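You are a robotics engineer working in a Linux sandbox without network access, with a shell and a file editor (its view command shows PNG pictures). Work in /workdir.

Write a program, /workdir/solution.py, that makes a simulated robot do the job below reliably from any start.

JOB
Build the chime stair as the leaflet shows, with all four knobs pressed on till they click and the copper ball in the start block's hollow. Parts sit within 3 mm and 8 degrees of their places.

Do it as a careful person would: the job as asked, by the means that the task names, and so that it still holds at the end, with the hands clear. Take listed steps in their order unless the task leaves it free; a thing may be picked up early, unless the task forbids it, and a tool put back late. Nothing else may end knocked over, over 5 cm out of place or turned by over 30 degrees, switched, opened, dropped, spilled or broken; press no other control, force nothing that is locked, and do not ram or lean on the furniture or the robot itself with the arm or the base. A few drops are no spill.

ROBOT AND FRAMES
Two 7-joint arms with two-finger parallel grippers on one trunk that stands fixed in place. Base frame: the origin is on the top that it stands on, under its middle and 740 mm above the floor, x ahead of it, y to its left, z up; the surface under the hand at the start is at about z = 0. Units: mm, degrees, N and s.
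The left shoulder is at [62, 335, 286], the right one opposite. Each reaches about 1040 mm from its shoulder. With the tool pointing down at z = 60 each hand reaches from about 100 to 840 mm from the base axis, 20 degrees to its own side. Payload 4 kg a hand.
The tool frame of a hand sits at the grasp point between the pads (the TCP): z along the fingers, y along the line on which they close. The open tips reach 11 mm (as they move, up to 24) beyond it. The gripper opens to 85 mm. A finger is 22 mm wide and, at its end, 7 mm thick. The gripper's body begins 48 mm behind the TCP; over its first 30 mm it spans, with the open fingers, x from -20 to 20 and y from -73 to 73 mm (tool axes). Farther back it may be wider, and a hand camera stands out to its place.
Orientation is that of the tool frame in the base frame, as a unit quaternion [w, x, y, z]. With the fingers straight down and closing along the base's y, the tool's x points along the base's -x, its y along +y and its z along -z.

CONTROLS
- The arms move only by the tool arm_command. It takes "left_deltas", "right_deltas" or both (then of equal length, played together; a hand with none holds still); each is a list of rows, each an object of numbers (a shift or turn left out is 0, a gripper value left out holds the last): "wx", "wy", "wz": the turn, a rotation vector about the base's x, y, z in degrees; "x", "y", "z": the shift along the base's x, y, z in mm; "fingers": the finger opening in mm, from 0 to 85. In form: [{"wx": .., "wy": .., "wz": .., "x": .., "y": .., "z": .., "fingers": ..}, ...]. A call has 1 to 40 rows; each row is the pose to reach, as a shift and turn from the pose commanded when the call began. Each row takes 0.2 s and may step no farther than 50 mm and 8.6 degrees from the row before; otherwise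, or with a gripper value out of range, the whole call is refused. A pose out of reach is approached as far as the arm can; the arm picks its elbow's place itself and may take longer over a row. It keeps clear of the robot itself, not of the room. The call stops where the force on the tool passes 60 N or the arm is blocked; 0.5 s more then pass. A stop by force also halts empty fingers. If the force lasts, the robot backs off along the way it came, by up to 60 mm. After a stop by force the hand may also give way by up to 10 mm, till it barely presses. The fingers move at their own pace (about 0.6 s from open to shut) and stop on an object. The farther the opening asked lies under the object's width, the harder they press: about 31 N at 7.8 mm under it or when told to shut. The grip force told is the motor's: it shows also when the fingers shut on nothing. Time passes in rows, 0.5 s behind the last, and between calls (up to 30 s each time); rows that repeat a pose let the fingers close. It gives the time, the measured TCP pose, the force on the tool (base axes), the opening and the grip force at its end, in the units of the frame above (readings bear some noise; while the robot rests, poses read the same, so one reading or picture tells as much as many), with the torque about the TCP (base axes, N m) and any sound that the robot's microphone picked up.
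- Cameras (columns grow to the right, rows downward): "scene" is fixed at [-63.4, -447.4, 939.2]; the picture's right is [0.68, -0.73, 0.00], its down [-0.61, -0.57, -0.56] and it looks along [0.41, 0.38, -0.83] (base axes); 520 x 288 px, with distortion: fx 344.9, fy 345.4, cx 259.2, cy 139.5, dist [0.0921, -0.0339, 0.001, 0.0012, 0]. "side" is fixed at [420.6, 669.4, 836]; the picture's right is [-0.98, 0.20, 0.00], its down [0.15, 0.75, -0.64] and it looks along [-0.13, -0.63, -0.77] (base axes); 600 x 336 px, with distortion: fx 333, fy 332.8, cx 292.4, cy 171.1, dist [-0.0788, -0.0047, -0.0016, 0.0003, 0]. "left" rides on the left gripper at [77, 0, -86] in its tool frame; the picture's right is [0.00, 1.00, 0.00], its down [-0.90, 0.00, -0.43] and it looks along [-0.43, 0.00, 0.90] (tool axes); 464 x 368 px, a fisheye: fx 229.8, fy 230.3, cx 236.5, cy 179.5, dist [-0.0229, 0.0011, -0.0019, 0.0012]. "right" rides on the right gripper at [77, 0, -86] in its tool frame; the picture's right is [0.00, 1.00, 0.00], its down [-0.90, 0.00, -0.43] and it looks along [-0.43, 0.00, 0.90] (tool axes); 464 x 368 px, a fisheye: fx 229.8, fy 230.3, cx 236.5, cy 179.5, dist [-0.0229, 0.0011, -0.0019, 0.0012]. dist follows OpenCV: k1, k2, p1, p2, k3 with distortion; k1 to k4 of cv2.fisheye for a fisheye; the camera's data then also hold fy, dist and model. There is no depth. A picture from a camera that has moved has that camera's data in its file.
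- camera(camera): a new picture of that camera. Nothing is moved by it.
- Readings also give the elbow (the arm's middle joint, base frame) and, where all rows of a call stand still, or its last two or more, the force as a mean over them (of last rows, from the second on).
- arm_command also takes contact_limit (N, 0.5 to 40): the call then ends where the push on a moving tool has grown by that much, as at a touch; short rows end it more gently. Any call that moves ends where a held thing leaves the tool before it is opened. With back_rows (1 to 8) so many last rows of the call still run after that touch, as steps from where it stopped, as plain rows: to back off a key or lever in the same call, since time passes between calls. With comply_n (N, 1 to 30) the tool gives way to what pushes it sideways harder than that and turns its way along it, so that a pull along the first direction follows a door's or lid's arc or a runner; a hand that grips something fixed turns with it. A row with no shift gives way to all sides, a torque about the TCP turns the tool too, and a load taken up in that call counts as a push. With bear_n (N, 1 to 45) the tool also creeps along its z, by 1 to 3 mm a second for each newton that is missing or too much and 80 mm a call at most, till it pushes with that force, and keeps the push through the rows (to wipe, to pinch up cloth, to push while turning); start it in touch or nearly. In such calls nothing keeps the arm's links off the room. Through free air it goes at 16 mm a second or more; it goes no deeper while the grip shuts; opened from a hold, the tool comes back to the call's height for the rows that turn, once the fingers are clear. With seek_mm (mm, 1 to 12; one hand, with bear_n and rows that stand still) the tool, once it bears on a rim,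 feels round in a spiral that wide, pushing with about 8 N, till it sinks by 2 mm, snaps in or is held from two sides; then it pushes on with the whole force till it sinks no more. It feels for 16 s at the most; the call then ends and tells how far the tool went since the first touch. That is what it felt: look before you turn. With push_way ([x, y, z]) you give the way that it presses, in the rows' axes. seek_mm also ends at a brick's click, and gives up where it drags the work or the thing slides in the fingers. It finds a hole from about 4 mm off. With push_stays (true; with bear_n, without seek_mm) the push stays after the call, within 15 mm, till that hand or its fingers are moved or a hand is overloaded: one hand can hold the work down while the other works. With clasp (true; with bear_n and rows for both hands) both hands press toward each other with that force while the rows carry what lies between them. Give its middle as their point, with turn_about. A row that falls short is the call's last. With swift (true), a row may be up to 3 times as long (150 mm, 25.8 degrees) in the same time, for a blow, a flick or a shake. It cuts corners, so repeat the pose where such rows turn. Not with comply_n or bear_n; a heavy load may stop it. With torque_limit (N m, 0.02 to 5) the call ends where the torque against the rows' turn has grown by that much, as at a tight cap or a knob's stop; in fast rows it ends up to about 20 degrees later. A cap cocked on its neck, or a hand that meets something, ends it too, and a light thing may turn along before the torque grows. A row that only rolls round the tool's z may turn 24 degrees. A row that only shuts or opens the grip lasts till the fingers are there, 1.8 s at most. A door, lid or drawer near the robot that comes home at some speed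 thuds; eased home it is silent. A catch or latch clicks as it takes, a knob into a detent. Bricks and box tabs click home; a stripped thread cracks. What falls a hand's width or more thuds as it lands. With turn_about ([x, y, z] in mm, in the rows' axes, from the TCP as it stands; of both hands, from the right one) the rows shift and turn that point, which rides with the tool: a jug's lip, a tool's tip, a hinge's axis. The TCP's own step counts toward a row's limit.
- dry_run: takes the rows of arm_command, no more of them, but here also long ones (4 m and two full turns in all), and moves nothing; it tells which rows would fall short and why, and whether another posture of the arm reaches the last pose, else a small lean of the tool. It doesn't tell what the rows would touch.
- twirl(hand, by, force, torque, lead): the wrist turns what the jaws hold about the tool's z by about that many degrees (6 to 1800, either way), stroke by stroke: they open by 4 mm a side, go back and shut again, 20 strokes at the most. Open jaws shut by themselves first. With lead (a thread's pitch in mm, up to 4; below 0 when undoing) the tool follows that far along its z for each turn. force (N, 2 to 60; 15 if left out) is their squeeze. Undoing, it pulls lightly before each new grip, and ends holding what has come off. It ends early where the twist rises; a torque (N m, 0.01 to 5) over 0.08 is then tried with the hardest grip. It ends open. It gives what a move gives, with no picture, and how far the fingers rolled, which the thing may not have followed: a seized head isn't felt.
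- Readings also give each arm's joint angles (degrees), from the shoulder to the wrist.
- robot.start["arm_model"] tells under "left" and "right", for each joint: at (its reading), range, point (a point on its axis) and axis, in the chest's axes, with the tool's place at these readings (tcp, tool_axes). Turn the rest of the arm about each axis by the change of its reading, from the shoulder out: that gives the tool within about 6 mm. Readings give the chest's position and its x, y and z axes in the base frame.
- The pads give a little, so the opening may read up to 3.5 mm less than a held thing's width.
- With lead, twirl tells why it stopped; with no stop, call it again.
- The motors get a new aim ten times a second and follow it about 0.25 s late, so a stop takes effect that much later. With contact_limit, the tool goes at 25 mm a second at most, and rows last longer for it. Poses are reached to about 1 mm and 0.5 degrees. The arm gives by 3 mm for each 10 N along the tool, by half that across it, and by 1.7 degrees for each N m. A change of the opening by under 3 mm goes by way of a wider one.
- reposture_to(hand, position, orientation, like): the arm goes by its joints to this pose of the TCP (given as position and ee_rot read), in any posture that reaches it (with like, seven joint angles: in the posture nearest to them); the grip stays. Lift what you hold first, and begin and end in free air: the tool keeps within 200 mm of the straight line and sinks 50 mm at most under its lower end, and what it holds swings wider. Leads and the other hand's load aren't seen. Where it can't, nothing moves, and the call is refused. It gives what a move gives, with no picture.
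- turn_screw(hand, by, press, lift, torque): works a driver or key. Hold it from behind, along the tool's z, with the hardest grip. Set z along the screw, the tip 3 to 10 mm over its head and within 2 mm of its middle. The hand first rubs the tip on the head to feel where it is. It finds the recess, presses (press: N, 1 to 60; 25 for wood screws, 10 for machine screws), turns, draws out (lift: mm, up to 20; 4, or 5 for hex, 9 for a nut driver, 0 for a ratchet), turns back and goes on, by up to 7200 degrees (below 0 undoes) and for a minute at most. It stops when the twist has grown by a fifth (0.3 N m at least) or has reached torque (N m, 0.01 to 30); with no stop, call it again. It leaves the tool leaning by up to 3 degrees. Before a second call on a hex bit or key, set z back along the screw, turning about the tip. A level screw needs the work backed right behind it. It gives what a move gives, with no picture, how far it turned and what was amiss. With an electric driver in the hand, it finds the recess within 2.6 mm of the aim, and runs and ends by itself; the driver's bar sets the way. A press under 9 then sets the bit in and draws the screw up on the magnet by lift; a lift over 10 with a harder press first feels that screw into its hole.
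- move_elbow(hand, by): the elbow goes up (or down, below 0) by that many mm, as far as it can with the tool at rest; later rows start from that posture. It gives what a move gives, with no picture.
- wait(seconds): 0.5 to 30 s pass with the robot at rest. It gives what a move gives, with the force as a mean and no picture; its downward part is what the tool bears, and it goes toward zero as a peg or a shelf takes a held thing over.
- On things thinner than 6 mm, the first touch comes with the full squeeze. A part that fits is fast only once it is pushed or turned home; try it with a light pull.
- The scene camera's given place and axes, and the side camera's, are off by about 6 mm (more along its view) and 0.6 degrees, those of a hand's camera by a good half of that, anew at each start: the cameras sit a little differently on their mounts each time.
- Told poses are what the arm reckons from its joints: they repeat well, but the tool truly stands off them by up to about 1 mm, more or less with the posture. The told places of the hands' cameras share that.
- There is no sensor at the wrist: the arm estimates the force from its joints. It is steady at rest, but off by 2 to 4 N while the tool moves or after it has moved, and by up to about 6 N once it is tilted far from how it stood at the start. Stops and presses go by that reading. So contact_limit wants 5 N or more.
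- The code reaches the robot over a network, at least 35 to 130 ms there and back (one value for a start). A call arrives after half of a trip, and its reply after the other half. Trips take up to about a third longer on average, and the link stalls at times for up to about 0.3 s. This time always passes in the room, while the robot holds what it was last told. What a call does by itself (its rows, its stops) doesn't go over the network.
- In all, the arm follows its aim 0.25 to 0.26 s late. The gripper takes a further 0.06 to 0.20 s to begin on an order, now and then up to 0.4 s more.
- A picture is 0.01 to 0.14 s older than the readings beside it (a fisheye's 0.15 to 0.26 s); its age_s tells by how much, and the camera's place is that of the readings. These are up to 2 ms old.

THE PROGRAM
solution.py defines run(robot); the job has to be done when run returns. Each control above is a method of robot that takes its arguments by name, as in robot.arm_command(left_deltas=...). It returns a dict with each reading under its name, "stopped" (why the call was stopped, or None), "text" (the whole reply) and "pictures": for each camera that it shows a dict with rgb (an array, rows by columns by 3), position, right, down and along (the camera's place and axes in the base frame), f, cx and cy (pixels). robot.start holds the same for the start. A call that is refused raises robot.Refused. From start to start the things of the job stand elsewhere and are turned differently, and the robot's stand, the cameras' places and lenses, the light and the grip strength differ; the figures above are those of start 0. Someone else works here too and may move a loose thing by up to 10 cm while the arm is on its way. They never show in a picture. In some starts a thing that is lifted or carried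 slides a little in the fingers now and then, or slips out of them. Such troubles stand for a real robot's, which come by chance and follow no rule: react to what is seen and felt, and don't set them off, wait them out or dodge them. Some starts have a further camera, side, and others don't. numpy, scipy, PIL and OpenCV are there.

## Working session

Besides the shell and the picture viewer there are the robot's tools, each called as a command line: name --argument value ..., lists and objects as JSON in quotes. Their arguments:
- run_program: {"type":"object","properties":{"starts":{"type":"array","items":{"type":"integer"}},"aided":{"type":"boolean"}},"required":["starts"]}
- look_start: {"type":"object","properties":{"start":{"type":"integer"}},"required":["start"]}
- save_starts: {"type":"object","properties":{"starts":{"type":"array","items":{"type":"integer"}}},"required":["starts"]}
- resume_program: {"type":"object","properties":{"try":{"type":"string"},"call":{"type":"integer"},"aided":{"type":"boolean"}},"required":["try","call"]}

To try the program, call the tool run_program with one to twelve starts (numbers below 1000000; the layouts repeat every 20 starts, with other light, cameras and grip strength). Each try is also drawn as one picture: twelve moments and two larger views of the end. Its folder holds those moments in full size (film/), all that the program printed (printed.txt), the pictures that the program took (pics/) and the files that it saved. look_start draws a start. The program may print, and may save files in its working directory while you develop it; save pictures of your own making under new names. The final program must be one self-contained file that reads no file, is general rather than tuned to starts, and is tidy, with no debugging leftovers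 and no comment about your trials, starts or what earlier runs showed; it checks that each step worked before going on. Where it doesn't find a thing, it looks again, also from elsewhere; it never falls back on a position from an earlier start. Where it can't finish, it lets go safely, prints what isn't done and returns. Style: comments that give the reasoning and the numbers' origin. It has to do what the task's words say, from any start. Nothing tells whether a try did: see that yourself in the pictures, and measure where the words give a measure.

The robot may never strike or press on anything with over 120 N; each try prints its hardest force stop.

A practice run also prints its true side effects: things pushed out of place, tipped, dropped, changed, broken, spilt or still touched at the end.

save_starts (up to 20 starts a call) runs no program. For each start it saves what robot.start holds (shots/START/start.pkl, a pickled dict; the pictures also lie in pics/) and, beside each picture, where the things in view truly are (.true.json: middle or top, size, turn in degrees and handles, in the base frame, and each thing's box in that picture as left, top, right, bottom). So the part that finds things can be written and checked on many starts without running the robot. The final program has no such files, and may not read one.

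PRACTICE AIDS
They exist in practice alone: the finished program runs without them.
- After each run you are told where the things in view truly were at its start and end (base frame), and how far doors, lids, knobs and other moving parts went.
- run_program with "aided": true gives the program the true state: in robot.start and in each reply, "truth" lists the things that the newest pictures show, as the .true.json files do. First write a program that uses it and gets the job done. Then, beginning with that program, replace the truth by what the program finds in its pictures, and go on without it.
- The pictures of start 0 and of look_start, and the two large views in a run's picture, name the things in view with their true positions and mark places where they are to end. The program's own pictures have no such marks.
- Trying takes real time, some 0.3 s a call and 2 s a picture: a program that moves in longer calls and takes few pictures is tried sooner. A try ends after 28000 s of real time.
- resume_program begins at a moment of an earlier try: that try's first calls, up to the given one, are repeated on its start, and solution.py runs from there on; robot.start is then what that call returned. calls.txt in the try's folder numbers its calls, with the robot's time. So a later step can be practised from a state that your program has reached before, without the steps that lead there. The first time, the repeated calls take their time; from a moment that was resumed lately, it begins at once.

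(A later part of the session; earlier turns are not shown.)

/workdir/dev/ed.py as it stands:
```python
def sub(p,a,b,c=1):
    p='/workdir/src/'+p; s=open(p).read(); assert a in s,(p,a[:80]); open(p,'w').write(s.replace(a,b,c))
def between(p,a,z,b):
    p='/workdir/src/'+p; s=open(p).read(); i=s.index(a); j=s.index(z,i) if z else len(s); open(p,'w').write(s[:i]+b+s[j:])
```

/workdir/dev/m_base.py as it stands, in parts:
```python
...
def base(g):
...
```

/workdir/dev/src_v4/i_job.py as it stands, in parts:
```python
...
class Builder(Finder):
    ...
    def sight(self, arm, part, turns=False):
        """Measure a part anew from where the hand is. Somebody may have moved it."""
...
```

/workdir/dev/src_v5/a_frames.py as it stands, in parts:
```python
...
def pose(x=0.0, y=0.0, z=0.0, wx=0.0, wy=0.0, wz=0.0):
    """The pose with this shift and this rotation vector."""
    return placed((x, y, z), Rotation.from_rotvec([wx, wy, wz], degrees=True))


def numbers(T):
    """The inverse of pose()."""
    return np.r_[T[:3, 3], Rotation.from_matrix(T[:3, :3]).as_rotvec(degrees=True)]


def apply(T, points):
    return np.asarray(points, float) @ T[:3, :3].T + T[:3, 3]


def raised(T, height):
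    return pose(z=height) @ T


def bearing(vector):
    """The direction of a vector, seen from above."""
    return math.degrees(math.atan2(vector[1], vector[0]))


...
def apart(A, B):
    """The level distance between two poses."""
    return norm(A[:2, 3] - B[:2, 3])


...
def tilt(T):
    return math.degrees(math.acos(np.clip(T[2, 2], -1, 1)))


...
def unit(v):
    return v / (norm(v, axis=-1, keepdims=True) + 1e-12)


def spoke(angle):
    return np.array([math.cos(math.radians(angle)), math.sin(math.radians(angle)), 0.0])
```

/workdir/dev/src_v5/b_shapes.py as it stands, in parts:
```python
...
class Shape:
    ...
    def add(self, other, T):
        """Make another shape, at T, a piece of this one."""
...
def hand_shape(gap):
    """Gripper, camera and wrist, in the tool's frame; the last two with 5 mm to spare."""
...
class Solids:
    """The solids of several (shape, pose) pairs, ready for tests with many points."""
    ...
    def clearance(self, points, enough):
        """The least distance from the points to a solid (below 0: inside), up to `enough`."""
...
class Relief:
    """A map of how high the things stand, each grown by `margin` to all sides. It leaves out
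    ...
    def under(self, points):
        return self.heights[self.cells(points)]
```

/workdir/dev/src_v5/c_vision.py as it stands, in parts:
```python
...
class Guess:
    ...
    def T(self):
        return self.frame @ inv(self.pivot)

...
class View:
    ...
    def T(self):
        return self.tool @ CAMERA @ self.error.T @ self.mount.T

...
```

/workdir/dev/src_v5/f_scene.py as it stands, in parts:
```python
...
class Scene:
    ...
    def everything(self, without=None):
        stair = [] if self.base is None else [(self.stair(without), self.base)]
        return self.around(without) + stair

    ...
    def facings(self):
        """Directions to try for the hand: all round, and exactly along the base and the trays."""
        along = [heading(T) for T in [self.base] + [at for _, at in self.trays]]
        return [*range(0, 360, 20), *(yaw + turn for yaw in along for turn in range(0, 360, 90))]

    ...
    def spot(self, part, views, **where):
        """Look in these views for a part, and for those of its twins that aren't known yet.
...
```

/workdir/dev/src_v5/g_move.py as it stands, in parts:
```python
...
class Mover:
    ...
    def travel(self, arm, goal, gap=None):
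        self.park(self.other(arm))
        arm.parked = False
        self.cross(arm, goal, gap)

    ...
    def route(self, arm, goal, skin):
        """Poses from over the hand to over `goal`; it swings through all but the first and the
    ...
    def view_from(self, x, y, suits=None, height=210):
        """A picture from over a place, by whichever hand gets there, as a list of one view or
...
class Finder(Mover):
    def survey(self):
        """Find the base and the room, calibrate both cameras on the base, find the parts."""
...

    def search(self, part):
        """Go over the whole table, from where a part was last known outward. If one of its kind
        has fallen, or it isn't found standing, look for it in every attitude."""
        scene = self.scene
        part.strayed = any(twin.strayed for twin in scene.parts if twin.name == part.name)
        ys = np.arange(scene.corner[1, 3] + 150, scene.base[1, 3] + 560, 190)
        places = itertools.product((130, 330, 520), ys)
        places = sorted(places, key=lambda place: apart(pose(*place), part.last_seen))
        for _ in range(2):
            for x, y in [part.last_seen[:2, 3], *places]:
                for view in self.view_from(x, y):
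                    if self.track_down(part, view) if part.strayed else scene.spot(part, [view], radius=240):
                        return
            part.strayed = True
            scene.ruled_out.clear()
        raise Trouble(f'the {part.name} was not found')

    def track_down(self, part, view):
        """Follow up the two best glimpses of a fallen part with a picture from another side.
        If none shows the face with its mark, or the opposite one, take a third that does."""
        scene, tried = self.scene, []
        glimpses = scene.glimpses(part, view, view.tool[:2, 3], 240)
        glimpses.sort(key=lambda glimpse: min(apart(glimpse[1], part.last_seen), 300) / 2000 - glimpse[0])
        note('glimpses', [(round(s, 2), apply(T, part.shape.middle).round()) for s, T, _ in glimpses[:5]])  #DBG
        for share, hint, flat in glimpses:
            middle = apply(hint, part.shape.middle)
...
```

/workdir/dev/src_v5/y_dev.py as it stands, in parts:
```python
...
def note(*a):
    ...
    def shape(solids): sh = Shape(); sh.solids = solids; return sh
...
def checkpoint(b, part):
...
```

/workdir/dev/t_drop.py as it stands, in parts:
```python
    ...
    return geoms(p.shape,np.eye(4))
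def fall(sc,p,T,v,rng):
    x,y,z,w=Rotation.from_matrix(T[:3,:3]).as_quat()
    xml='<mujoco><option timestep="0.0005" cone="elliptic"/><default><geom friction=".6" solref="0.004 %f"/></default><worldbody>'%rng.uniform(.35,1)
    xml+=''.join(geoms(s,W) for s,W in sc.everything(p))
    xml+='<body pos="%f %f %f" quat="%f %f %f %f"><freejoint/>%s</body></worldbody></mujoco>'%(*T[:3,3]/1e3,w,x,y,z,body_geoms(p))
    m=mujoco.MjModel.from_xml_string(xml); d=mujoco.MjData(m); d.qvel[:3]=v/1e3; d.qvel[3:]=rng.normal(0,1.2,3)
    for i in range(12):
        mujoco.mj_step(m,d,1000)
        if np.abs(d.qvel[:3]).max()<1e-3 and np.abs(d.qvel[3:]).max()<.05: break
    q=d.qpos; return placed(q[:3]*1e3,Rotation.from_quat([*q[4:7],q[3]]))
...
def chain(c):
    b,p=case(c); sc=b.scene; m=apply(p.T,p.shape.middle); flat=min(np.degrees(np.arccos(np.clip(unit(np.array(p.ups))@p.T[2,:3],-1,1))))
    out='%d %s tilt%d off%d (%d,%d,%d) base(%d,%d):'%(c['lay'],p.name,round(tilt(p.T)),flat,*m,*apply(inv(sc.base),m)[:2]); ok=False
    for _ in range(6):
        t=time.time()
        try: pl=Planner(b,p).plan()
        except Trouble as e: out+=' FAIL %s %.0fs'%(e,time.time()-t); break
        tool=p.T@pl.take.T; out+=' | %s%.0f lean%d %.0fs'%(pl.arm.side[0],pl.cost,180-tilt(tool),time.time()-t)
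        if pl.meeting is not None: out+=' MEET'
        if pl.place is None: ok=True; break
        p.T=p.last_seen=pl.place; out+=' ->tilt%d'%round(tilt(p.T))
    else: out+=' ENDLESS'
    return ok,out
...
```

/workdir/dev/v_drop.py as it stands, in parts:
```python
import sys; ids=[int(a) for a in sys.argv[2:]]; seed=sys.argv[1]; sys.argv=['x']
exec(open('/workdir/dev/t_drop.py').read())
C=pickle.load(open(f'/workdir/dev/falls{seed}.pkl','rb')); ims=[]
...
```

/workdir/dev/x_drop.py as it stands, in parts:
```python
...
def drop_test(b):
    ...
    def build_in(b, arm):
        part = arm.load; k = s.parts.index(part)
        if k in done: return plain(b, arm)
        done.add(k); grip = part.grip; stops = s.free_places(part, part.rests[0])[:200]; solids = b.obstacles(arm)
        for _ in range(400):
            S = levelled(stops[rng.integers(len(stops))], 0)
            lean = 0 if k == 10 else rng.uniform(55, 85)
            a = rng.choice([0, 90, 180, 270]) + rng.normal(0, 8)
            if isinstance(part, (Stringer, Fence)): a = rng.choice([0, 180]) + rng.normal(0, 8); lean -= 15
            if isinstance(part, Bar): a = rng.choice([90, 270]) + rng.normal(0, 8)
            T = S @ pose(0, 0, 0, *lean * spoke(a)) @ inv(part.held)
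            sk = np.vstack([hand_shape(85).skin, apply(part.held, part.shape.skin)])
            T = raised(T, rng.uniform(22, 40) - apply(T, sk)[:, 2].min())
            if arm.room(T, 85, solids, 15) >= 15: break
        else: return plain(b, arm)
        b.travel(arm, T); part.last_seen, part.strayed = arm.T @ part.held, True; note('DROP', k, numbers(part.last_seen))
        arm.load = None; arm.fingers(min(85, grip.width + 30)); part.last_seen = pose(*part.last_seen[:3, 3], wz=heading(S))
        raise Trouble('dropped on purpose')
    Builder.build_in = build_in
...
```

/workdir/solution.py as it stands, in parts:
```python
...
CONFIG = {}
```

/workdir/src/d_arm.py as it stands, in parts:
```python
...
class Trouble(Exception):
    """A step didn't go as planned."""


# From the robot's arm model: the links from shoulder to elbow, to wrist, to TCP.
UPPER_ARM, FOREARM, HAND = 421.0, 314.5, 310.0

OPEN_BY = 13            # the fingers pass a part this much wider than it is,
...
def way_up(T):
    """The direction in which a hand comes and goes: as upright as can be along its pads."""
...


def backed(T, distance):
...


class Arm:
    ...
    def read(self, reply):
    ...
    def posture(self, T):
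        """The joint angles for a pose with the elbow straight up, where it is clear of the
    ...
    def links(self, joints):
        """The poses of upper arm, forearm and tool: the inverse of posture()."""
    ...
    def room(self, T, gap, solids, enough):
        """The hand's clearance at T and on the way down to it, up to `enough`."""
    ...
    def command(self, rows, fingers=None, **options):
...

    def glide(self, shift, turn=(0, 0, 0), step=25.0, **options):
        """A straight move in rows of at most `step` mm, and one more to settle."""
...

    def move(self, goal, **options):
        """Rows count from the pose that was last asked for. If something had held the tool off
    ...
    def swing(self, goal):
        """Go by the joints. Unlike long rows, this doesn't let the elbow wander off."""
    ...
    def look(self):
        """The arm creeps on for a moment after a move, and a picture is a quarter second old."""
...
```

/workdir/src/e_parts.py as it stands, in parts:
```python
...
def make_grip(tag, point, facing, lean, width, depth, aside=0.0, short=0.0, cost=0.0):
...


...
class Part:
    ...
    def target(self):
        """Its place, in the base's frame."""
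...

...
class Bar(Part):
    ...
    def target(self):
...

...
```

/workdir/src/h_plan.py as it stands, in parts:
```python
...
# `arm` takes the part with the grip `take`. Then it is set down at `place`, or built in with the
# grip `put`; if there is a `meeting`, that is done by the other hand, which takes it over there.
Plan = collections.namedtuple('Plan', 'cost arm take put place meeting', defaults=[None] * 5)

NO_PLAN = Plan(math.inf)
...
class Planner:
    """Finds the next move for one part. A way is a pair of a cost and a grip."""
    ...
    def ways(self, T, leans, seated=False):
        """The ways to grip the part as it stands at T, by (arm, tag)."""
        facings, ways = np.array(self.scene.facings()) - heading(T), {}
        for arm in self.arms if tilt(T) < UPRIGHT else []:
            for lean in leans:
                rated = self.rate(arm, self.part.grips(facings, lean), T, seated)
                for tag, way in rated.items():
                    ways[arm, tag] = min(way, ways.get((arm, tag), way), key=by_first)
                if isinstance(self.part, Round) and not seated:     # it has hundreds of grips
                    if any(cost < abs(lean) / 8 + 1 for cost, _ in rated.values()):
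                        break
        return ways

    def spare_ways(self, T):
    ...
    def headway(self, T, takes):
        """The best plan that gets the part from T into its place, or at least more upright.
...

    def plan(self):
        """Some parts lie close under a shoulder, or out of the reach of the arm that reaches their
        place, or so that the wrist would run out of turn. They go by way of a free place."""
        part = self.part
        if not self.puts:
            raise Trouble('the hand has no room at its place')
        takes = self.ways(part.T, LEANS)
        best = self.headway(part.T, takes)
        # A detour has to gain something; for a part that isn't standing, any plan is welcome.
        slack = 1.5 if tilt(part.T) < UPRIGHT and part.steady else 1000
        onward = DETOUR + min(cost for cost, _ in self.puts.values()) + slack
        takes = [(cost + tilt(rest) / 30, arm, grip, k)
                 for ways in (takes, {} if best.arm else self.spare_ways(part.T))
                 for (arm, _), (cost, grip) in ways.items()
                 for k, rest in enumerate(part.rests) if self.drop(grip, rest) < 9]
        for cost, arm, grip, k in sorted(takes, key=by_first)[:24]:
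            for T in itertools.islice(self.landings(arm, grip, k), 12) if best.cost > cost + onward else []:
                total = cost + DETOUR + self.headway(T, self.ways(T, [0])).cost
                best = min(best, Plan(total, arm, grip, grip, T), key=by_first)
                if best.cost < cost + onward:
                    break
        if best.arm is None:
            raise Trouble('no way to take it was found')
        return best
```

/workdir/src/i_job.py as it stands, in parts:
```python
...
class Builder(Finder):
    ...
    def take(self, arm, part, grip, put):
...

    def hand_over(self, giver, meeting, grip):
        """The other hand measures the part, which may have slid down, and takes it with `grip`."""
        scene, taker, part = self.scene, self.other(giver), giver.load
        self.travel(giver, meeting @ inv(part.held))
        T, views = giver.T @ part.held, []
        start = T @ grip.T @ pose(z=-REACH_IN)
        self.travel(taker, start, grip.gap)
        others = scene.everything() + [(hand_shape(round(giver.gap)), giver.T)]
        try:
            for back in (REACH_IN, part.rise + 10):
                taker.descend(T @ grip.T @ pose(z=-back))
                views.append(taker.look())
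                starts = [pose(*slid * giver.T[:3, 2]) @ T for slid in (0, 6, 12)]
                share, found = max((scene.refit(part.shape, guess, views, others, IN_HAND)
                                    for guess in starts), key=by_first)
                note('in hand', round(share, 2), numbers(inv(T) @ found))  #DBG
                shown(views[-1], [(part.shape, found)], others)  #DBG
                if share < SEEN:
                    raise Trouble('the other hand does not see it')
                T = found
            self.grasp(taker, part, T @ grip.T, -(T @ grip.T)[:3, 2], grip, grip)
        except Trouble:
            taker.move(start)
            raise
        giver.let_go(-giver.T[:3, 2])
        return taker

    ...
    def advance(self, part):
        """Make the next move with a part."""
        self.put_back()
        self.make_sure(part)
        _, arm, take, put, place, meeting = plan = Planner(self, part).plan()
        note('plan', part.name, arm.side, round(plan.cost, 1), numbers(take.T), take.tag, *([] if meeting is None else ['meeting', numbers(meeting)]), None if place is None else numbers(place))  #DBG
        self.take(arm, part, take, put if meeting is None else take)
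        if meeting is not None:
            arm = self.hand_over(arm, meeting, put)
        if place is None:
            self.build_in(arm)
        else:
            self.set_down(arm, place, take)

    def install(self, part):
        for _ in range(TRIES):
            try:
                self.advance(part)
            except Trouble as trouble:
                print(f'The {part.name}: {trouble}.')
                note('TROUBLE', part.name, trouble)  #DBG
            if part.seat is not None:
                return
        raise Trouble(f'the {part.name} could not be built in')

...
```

```bash
cd /workdir; export OMP_NUM_THREADS=1 OPENBLAS_NUM_THREADS=1
python3 - <<'EOF'
exec(open('/workdir/dev/ed.py').read())
sub('h_plan.py',"""                if isinstance(self.part, Round) and not seated:     # it has hundreds of grips
                    if any(cost < abs(lean) / 8 + 1 for cost, _ in rated.values()):
                        break
""","""                if isinstance(self.part, Round) and not seated:     # it has hundreds of grips
                    wanted = [tag for other, tag in self.puts if other is arm] or rated
                    if any(rated[tag][0] < abs(lean) / 8 + 1 for tag in wanted if tag in rated):
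                        break
""")
sub('h_plan.py',"self.headway(T, self.ways(T, [0])).cost","self.headway(T, self.ways(T, part.leans)).cost")
sub('h_plan.py',"""takes it over there.
""","""takes it over there.
# Without a grip `put`, the closed fingers press on it as `take` tells and drag it to `place`.
""")
sub('h_plan.py',"    def plan(self):",'''    def drags(self):
        """The level shifts by which the part slides unhindered into the open, best first."""
        part, solids = self.part, Solids(self.scene.everything(self.part))
        relief, skin = Relief(self.scene.everything(part), 20), apply(part.T, part.shape.skin)
        along = [] if part.shape.long is None else [bearing(part.T[:3, :3] @ part.shape.long)]
        least, shifts = min(solids.clearance(skin + 2 * Z, 0), 0) - 1, []
        for yaw in [*self.scene.facings(), *along, *(yaw + 180 for yaw in along)]:
            for far in range(10, 200, 10):
                points = skin + far * spoke(yaw)
                if solids.clearance(points + 2 * Z, 0) < least or points[:, 0].min() < 100:
                    break
                cramped = (relief.under(points) > skin[:, 2].min() + 2).mean()
                shifts += [(30 * cramped + far / 20, far * spoke(yaw))] * (far > 20)
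        return sorted(shifts, key=by_first)

    def drag(self):
        """Where the fingers have no room beside a part, their tips may still get at its top."""
        part, skin = self.part, apply(self.part.T, self.part.shape.skin)
        middle, presses = apply(part.T, part.shape.middle), []
        for point in np.unique([middle, *(apply(part.T, s[0]) for s in part.sections)], axis=0):
            top = (*point[:2], skin[norm((skin - point)[:, :2], axis=1) < 10, 2].max())
            for facing, (lean, aside) in itertools.product(
                    self.scene.facings(), ((0, 0), (0, -7), (0, 7), (20, 11), (-20, -11))):
                cost = norm(point - middle) / 10 + abs(aside) / 4
                grip = make_grip(None, top, facing, lean, 0, 0, aside, cost=cost)
                presses += [(cost, arm, grip) for arm in self.arms
                            if arm.room(grip.T, 0, self.solids[arm], 2) >= 2]
        best = NO_PLAN
        for (cost, shift), (more, arm, grip) in itertools.product(
                self.drags()[:40], sorted(presses, key=by_first)[:60]):
            if cost + more < best.cost and all(
                    arm.room(pose(*share * shift) @ grip.T, 0, self.solids[arm], 2) >= 2
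                    for share in np.linspace(1, 0, 10, endpoint=False)):
                press = grip._replace(T=inv(part.T) @ grip.T, gap=0)
                best = Plan(cost + more, arm, press, None, pose(*shift) @ part.T)
        return best

    def plan(self):''')
sub('h_plan.py',"""        if best.arm is None:
            raise Trouble('no way""","""        if best.arm is None:
            best = self.drag()
        if best.arm is None:
            raise Trouble('no way""")
sub('i_job.py',"    def hand_over(self",'''    def drag(self, arm, part, press, place):
        """The rubber tips hold a part better than the table does. It has to be found anew."""
        self.travel(arm, backed(part.T @ press.T, 60), 50)
        self.scene.sight(part, arm.look())
        goal, shift = part.T @ press.T, (place - part.T)[:3, 3] * (X + Y)
        part.T, part.last_seen, part.strayed = None, place, True
        arm.move(backed(goal, 12), fingers=0, step=8, contact_limit=10)
        arm.move(raised(goal, -6), step=1.2, contact_limit=6)
        arm.glide(shift, step=5, bear_n=6, push_way=[0, 0, -1])
        arm.glide(40 * way_up(goal), step=10)

    def hand_over(self''')
sub('i_job.py',"""        self.take(arm, part, take, put if meeting is None else take)
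""","""        if put is None:
            self.drag(arm, part, take, place)
            return
        self.take(arm, part, take, put if meeting is None else take)
""")
s=open('/workdir/dev/t_drop.py').read()
s=s.replace("""        p.T=p.last_seen=pl.place; out+=' ->tilt%d'%round(tilt(p.T))""","""        if pl.put is None:
            out+=' DRAG%s'%(pl.place-p.T)[:2,3].round(); pl=pl._replace(place=fall(sc,p,raised(pl.place,1),0*Z,np.random.default_rng(0),0))
            if isinstance(p,Ball): pl=pl._replace(place=pose(*apply(pl.place,6.35*Z)-6.35*Z))
        p.T=p.last_seen=pl.place; out+=' ->tilt%d'%round(tilt(p.T))""").replace("def fall(sc,p,T,v,rng):","def fall(sc,p,T,v,rng,spin=1.2):").replace("rng.normal(0,1.2,3)","rng.normal(0,1,3)*spin")
open('/workdir/dev/t_drop.py','w').write(s)
EOF
cat > dev/pl.sh <<'EOF'
# pl.sh SEED ids...: two processes
cd /workdir; export OMP_NUM_THREADS=1 OPENBLAS_NUM_THREADS=1; S=$1; shift; A=""; B=""; i=0
for x in "$@"; do if [ $((i%2)) = 0 ]; then A="$A $x"; else B="$B $x"; fi; i=$((i+1)); done
python3 dev/t_drop.py plan $S $A > /tmp/a.txt 2>&1 & [ -n "$B" ] && python3 dev/t_drop.py plan $S $B > /tmp/b.txt 2>&1 || : > /tmp/b.txt; wait; sort -n /tmp/a.txt /tmp/b.txt | cut -c1-210
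EOF
bash dev/pl.sh 3 33 37 39 40 80 83 84 88
```

```text
33 5 knob tilt148 off32 (316,-199,9) base(144,46): | l28 lean0 29s DRAG[60.  1.] ->tilt180 | r31 lean35 30s ->tilt90 | l30 lean14 13s ->tilt90 | l18 lean45 8s ->tilt0 | r7 lean15 26s
37 12 blue bar tilt32 off32 (292,148,8) base(17,-125): | l6 lean0 17s DRAG[-66. -24.] ->tilt0 | r24 lean35 5s ->tilt0 | r10 lean0 0s
39 5 yellow bar tilt144 off36 (256,113,8) base(-168,-13): | l22 lean0 13s DRAG[-66. -24.] ->tilt180 | r10 lean0 2s MEET
40 6 orange bar tilt0 off0 (359,106,2) base(-160,21): | r11 lean0 9s DRAG[-180.   -6.] ->tilt0 | r11 lean0 7s ->tilt0 | r1 lean0 1s
80 6 fence tilt163 off86 (440,-105,8) base(57,87): | l4 lean0 26s DRAG[20. 35.] ->tilt164 | l7 lean0 3s MEET
83 11 knob tilt90 off5 (301,17,11) base(28,173): | r22 lean35 10s ->tilt0 | l7 lean15 11s
84 8 knob tilt180 off0 (291,83,53) base(72,-4): | l6 lean20 29s DRAG[60.  0.] ->tilt0 | r3 lean0 52s
88 17 blue bar tilt0 off0 (370,-8,2) base(49,-98): | l2 lean0 16s DRAG[28. 10.] ->tilt0 | l10 lean0 1s
```

```bash
cd /workdir; export OMP_NUM_THREADS=1 OPENBLAS_NUM_THREADS=1
python3 - <<'EOF'
exec(open('/workdir/dev/ed.py').read())
sub('d_arm.py','''    """A step didn't go as planned."""
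''','''    """A step didn't go as planned."""


class Hopeless(Exception):
    """Trying again wouldn't help."""
''')
between('g_move.py',"    def search(self, part):","    def track_down(",'''    def search(self, part):
        """Go over the whole table, from where a part was last known outward. If one of its kind
        has fallen, or it isn't found standing, look for it in every attitude. Each round looks
        from between the places of the last one."""
        scene = self.scene
        part.strayed = any(twin.strayed for twin in scene.parts if twin.name == part.name)
        for shift in (0, -95, 0):
            ys = np.arange(scene.corner[1, 3] + 150, scene.base[1, 3] + 560, 190) - shift
            places = itertools.product(np.add((130, 330, 520), shift), ys)
            places = sorted(places, key=lambda place: apart(pose(*place), part.last_seen))
            for x, y in [part.last_seen[:2, 3] + shift / 2, *places]:
                for view in self.view_from(x, y):
                    if (self.track_down(part, view) if part.strayed
                            else scene.spot(part, [view], radius=240)):
                        return
            part.strayed = True
            scene.ruled_out.clear()
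        raise Hopeless(f'the {part.name} was not found')

''')
sub('i_job.py',"""        _, arm, take, put, place, meeting = plan = Planner(self, part).plan()
""","""        try:
            _, arm, take, put, place, meeting = plan = Planner(self, part).plan()
        except Trouble:                     # what is in the way may have been measured wrongly
            for other, T in itertools.product(scene.parts, (part.T, scene.base @ part.target())):
                other.sure = other.sure and (other.T is None or apart(other.T, T) > 130)
            raise
""")
sub('i_job.py','''        """Make the next move with a part."""
''','''        """Make the next move with a part."""
        scene = self.scene
''')
sub('i_job.py',"raise Trouble(f'the {part.name} could not be built in')","raise Hopeless(f'the {part.name} could not be built in')")
sub('i_job.py',"""    except Trouble as trouble:
        print(f'Stopping""","""    except (Trouble, Hopeless) as trouble:
        print(f'Stopping""")
sub('i_job.py',"""None if place is None else numbers(place))  #DBG""","""None if place is None else numbers(place), *(['DRAG', (place - part.T)[:2, 3]] if put is None else []))  #DBG""")
EOF
cat > dev/x_fall.py <<'EOF'
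# deliberate drops at a random point of the ordinary route, then the normal recovery; some with a forced drag first
def fall_test(b):
    s = b.scene; b.survey(); seed = int(abs(s.base[0, 3]) * 1000) % 99991; rng = np.random.default_rng(seed)
    todo = set(rng.choice(17, CONFIG.get('drops', 6), replace=False).tolist()); forced = set(); note('TO DROP', sorted(todo))
    plain, plan = Builder.build_in, Planner.plan
    def build_in(b, arm):
        part = arm.load; k = s.parts.index(part)
        if k not in todo or part.strayed: return plain(b, arm)
        todo.remove(k); goal = raised(s.base @ part.target(), part.lead + 20) @ inv(part.held)
        R = b.route(arm, goal, np.vstack([hand_shape(round(arm.gap)).skin, apply(part.held, part.shape.skin)]))[:-1]
        L = np.cumsum([0] + [apart(a, c) for a, c in zip(R, R[1:])]); at = rng.uniform(0.05, 1) * L[-1]; i = np.searchsorted(L, at)
        arm.move(R[0])
        for T in R[1:i]: arm.swing(T)
        a, c = arm.posture(R[i - 1]), arm.posture(R[i]); arm.swing(arm.links(a + (c - a) * (at - L[i - 1]) / (L[i] - L[i - 1]))[2])
        part.last_seen, part.strayed, arm.load = arm.T @ part.held, True, None; note('DROP', k, numbers(part.last_seen))
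        way = unit(R[i][:3, 3] - R[i - 1][:3, 3]) * [1, 1, 0]
        arm.command([np.r_[way * 4 * j + j * Z, 0, 0, 0] for j in (1, 2, 3)], fingers=min(85, part.grip.width + 10))
        if rng.random() < CONFIG.get('drag', .25): forced.add(k)
        raise Trouble('dropped on purpose')
    def forced_plan(P):
        k = s.parts.index(P.part)
        if k in forced and P.part.T[2, 3] < 40:
            forced.remove(k); best = P.drag()
            if best.arm: return best
        return plan(P)
    Builder.build_in, Planner.plan = build_in, forced_plan
    for k, part in enumerate(s.parts):
        checkpoint(b, part)
        try: b.install(part)
        except Hopeless as t:
            note('GAVE UP', k, t)
            if k in (0, 1, 8, 9, 11, 12): break
            part.seat = part.target() if part.T is None else None; part.sure = True
Builder.build = fall_test
EOF
python3 dev/build.py extra=dev/x_fall.py
```

```text
2401 lines
```

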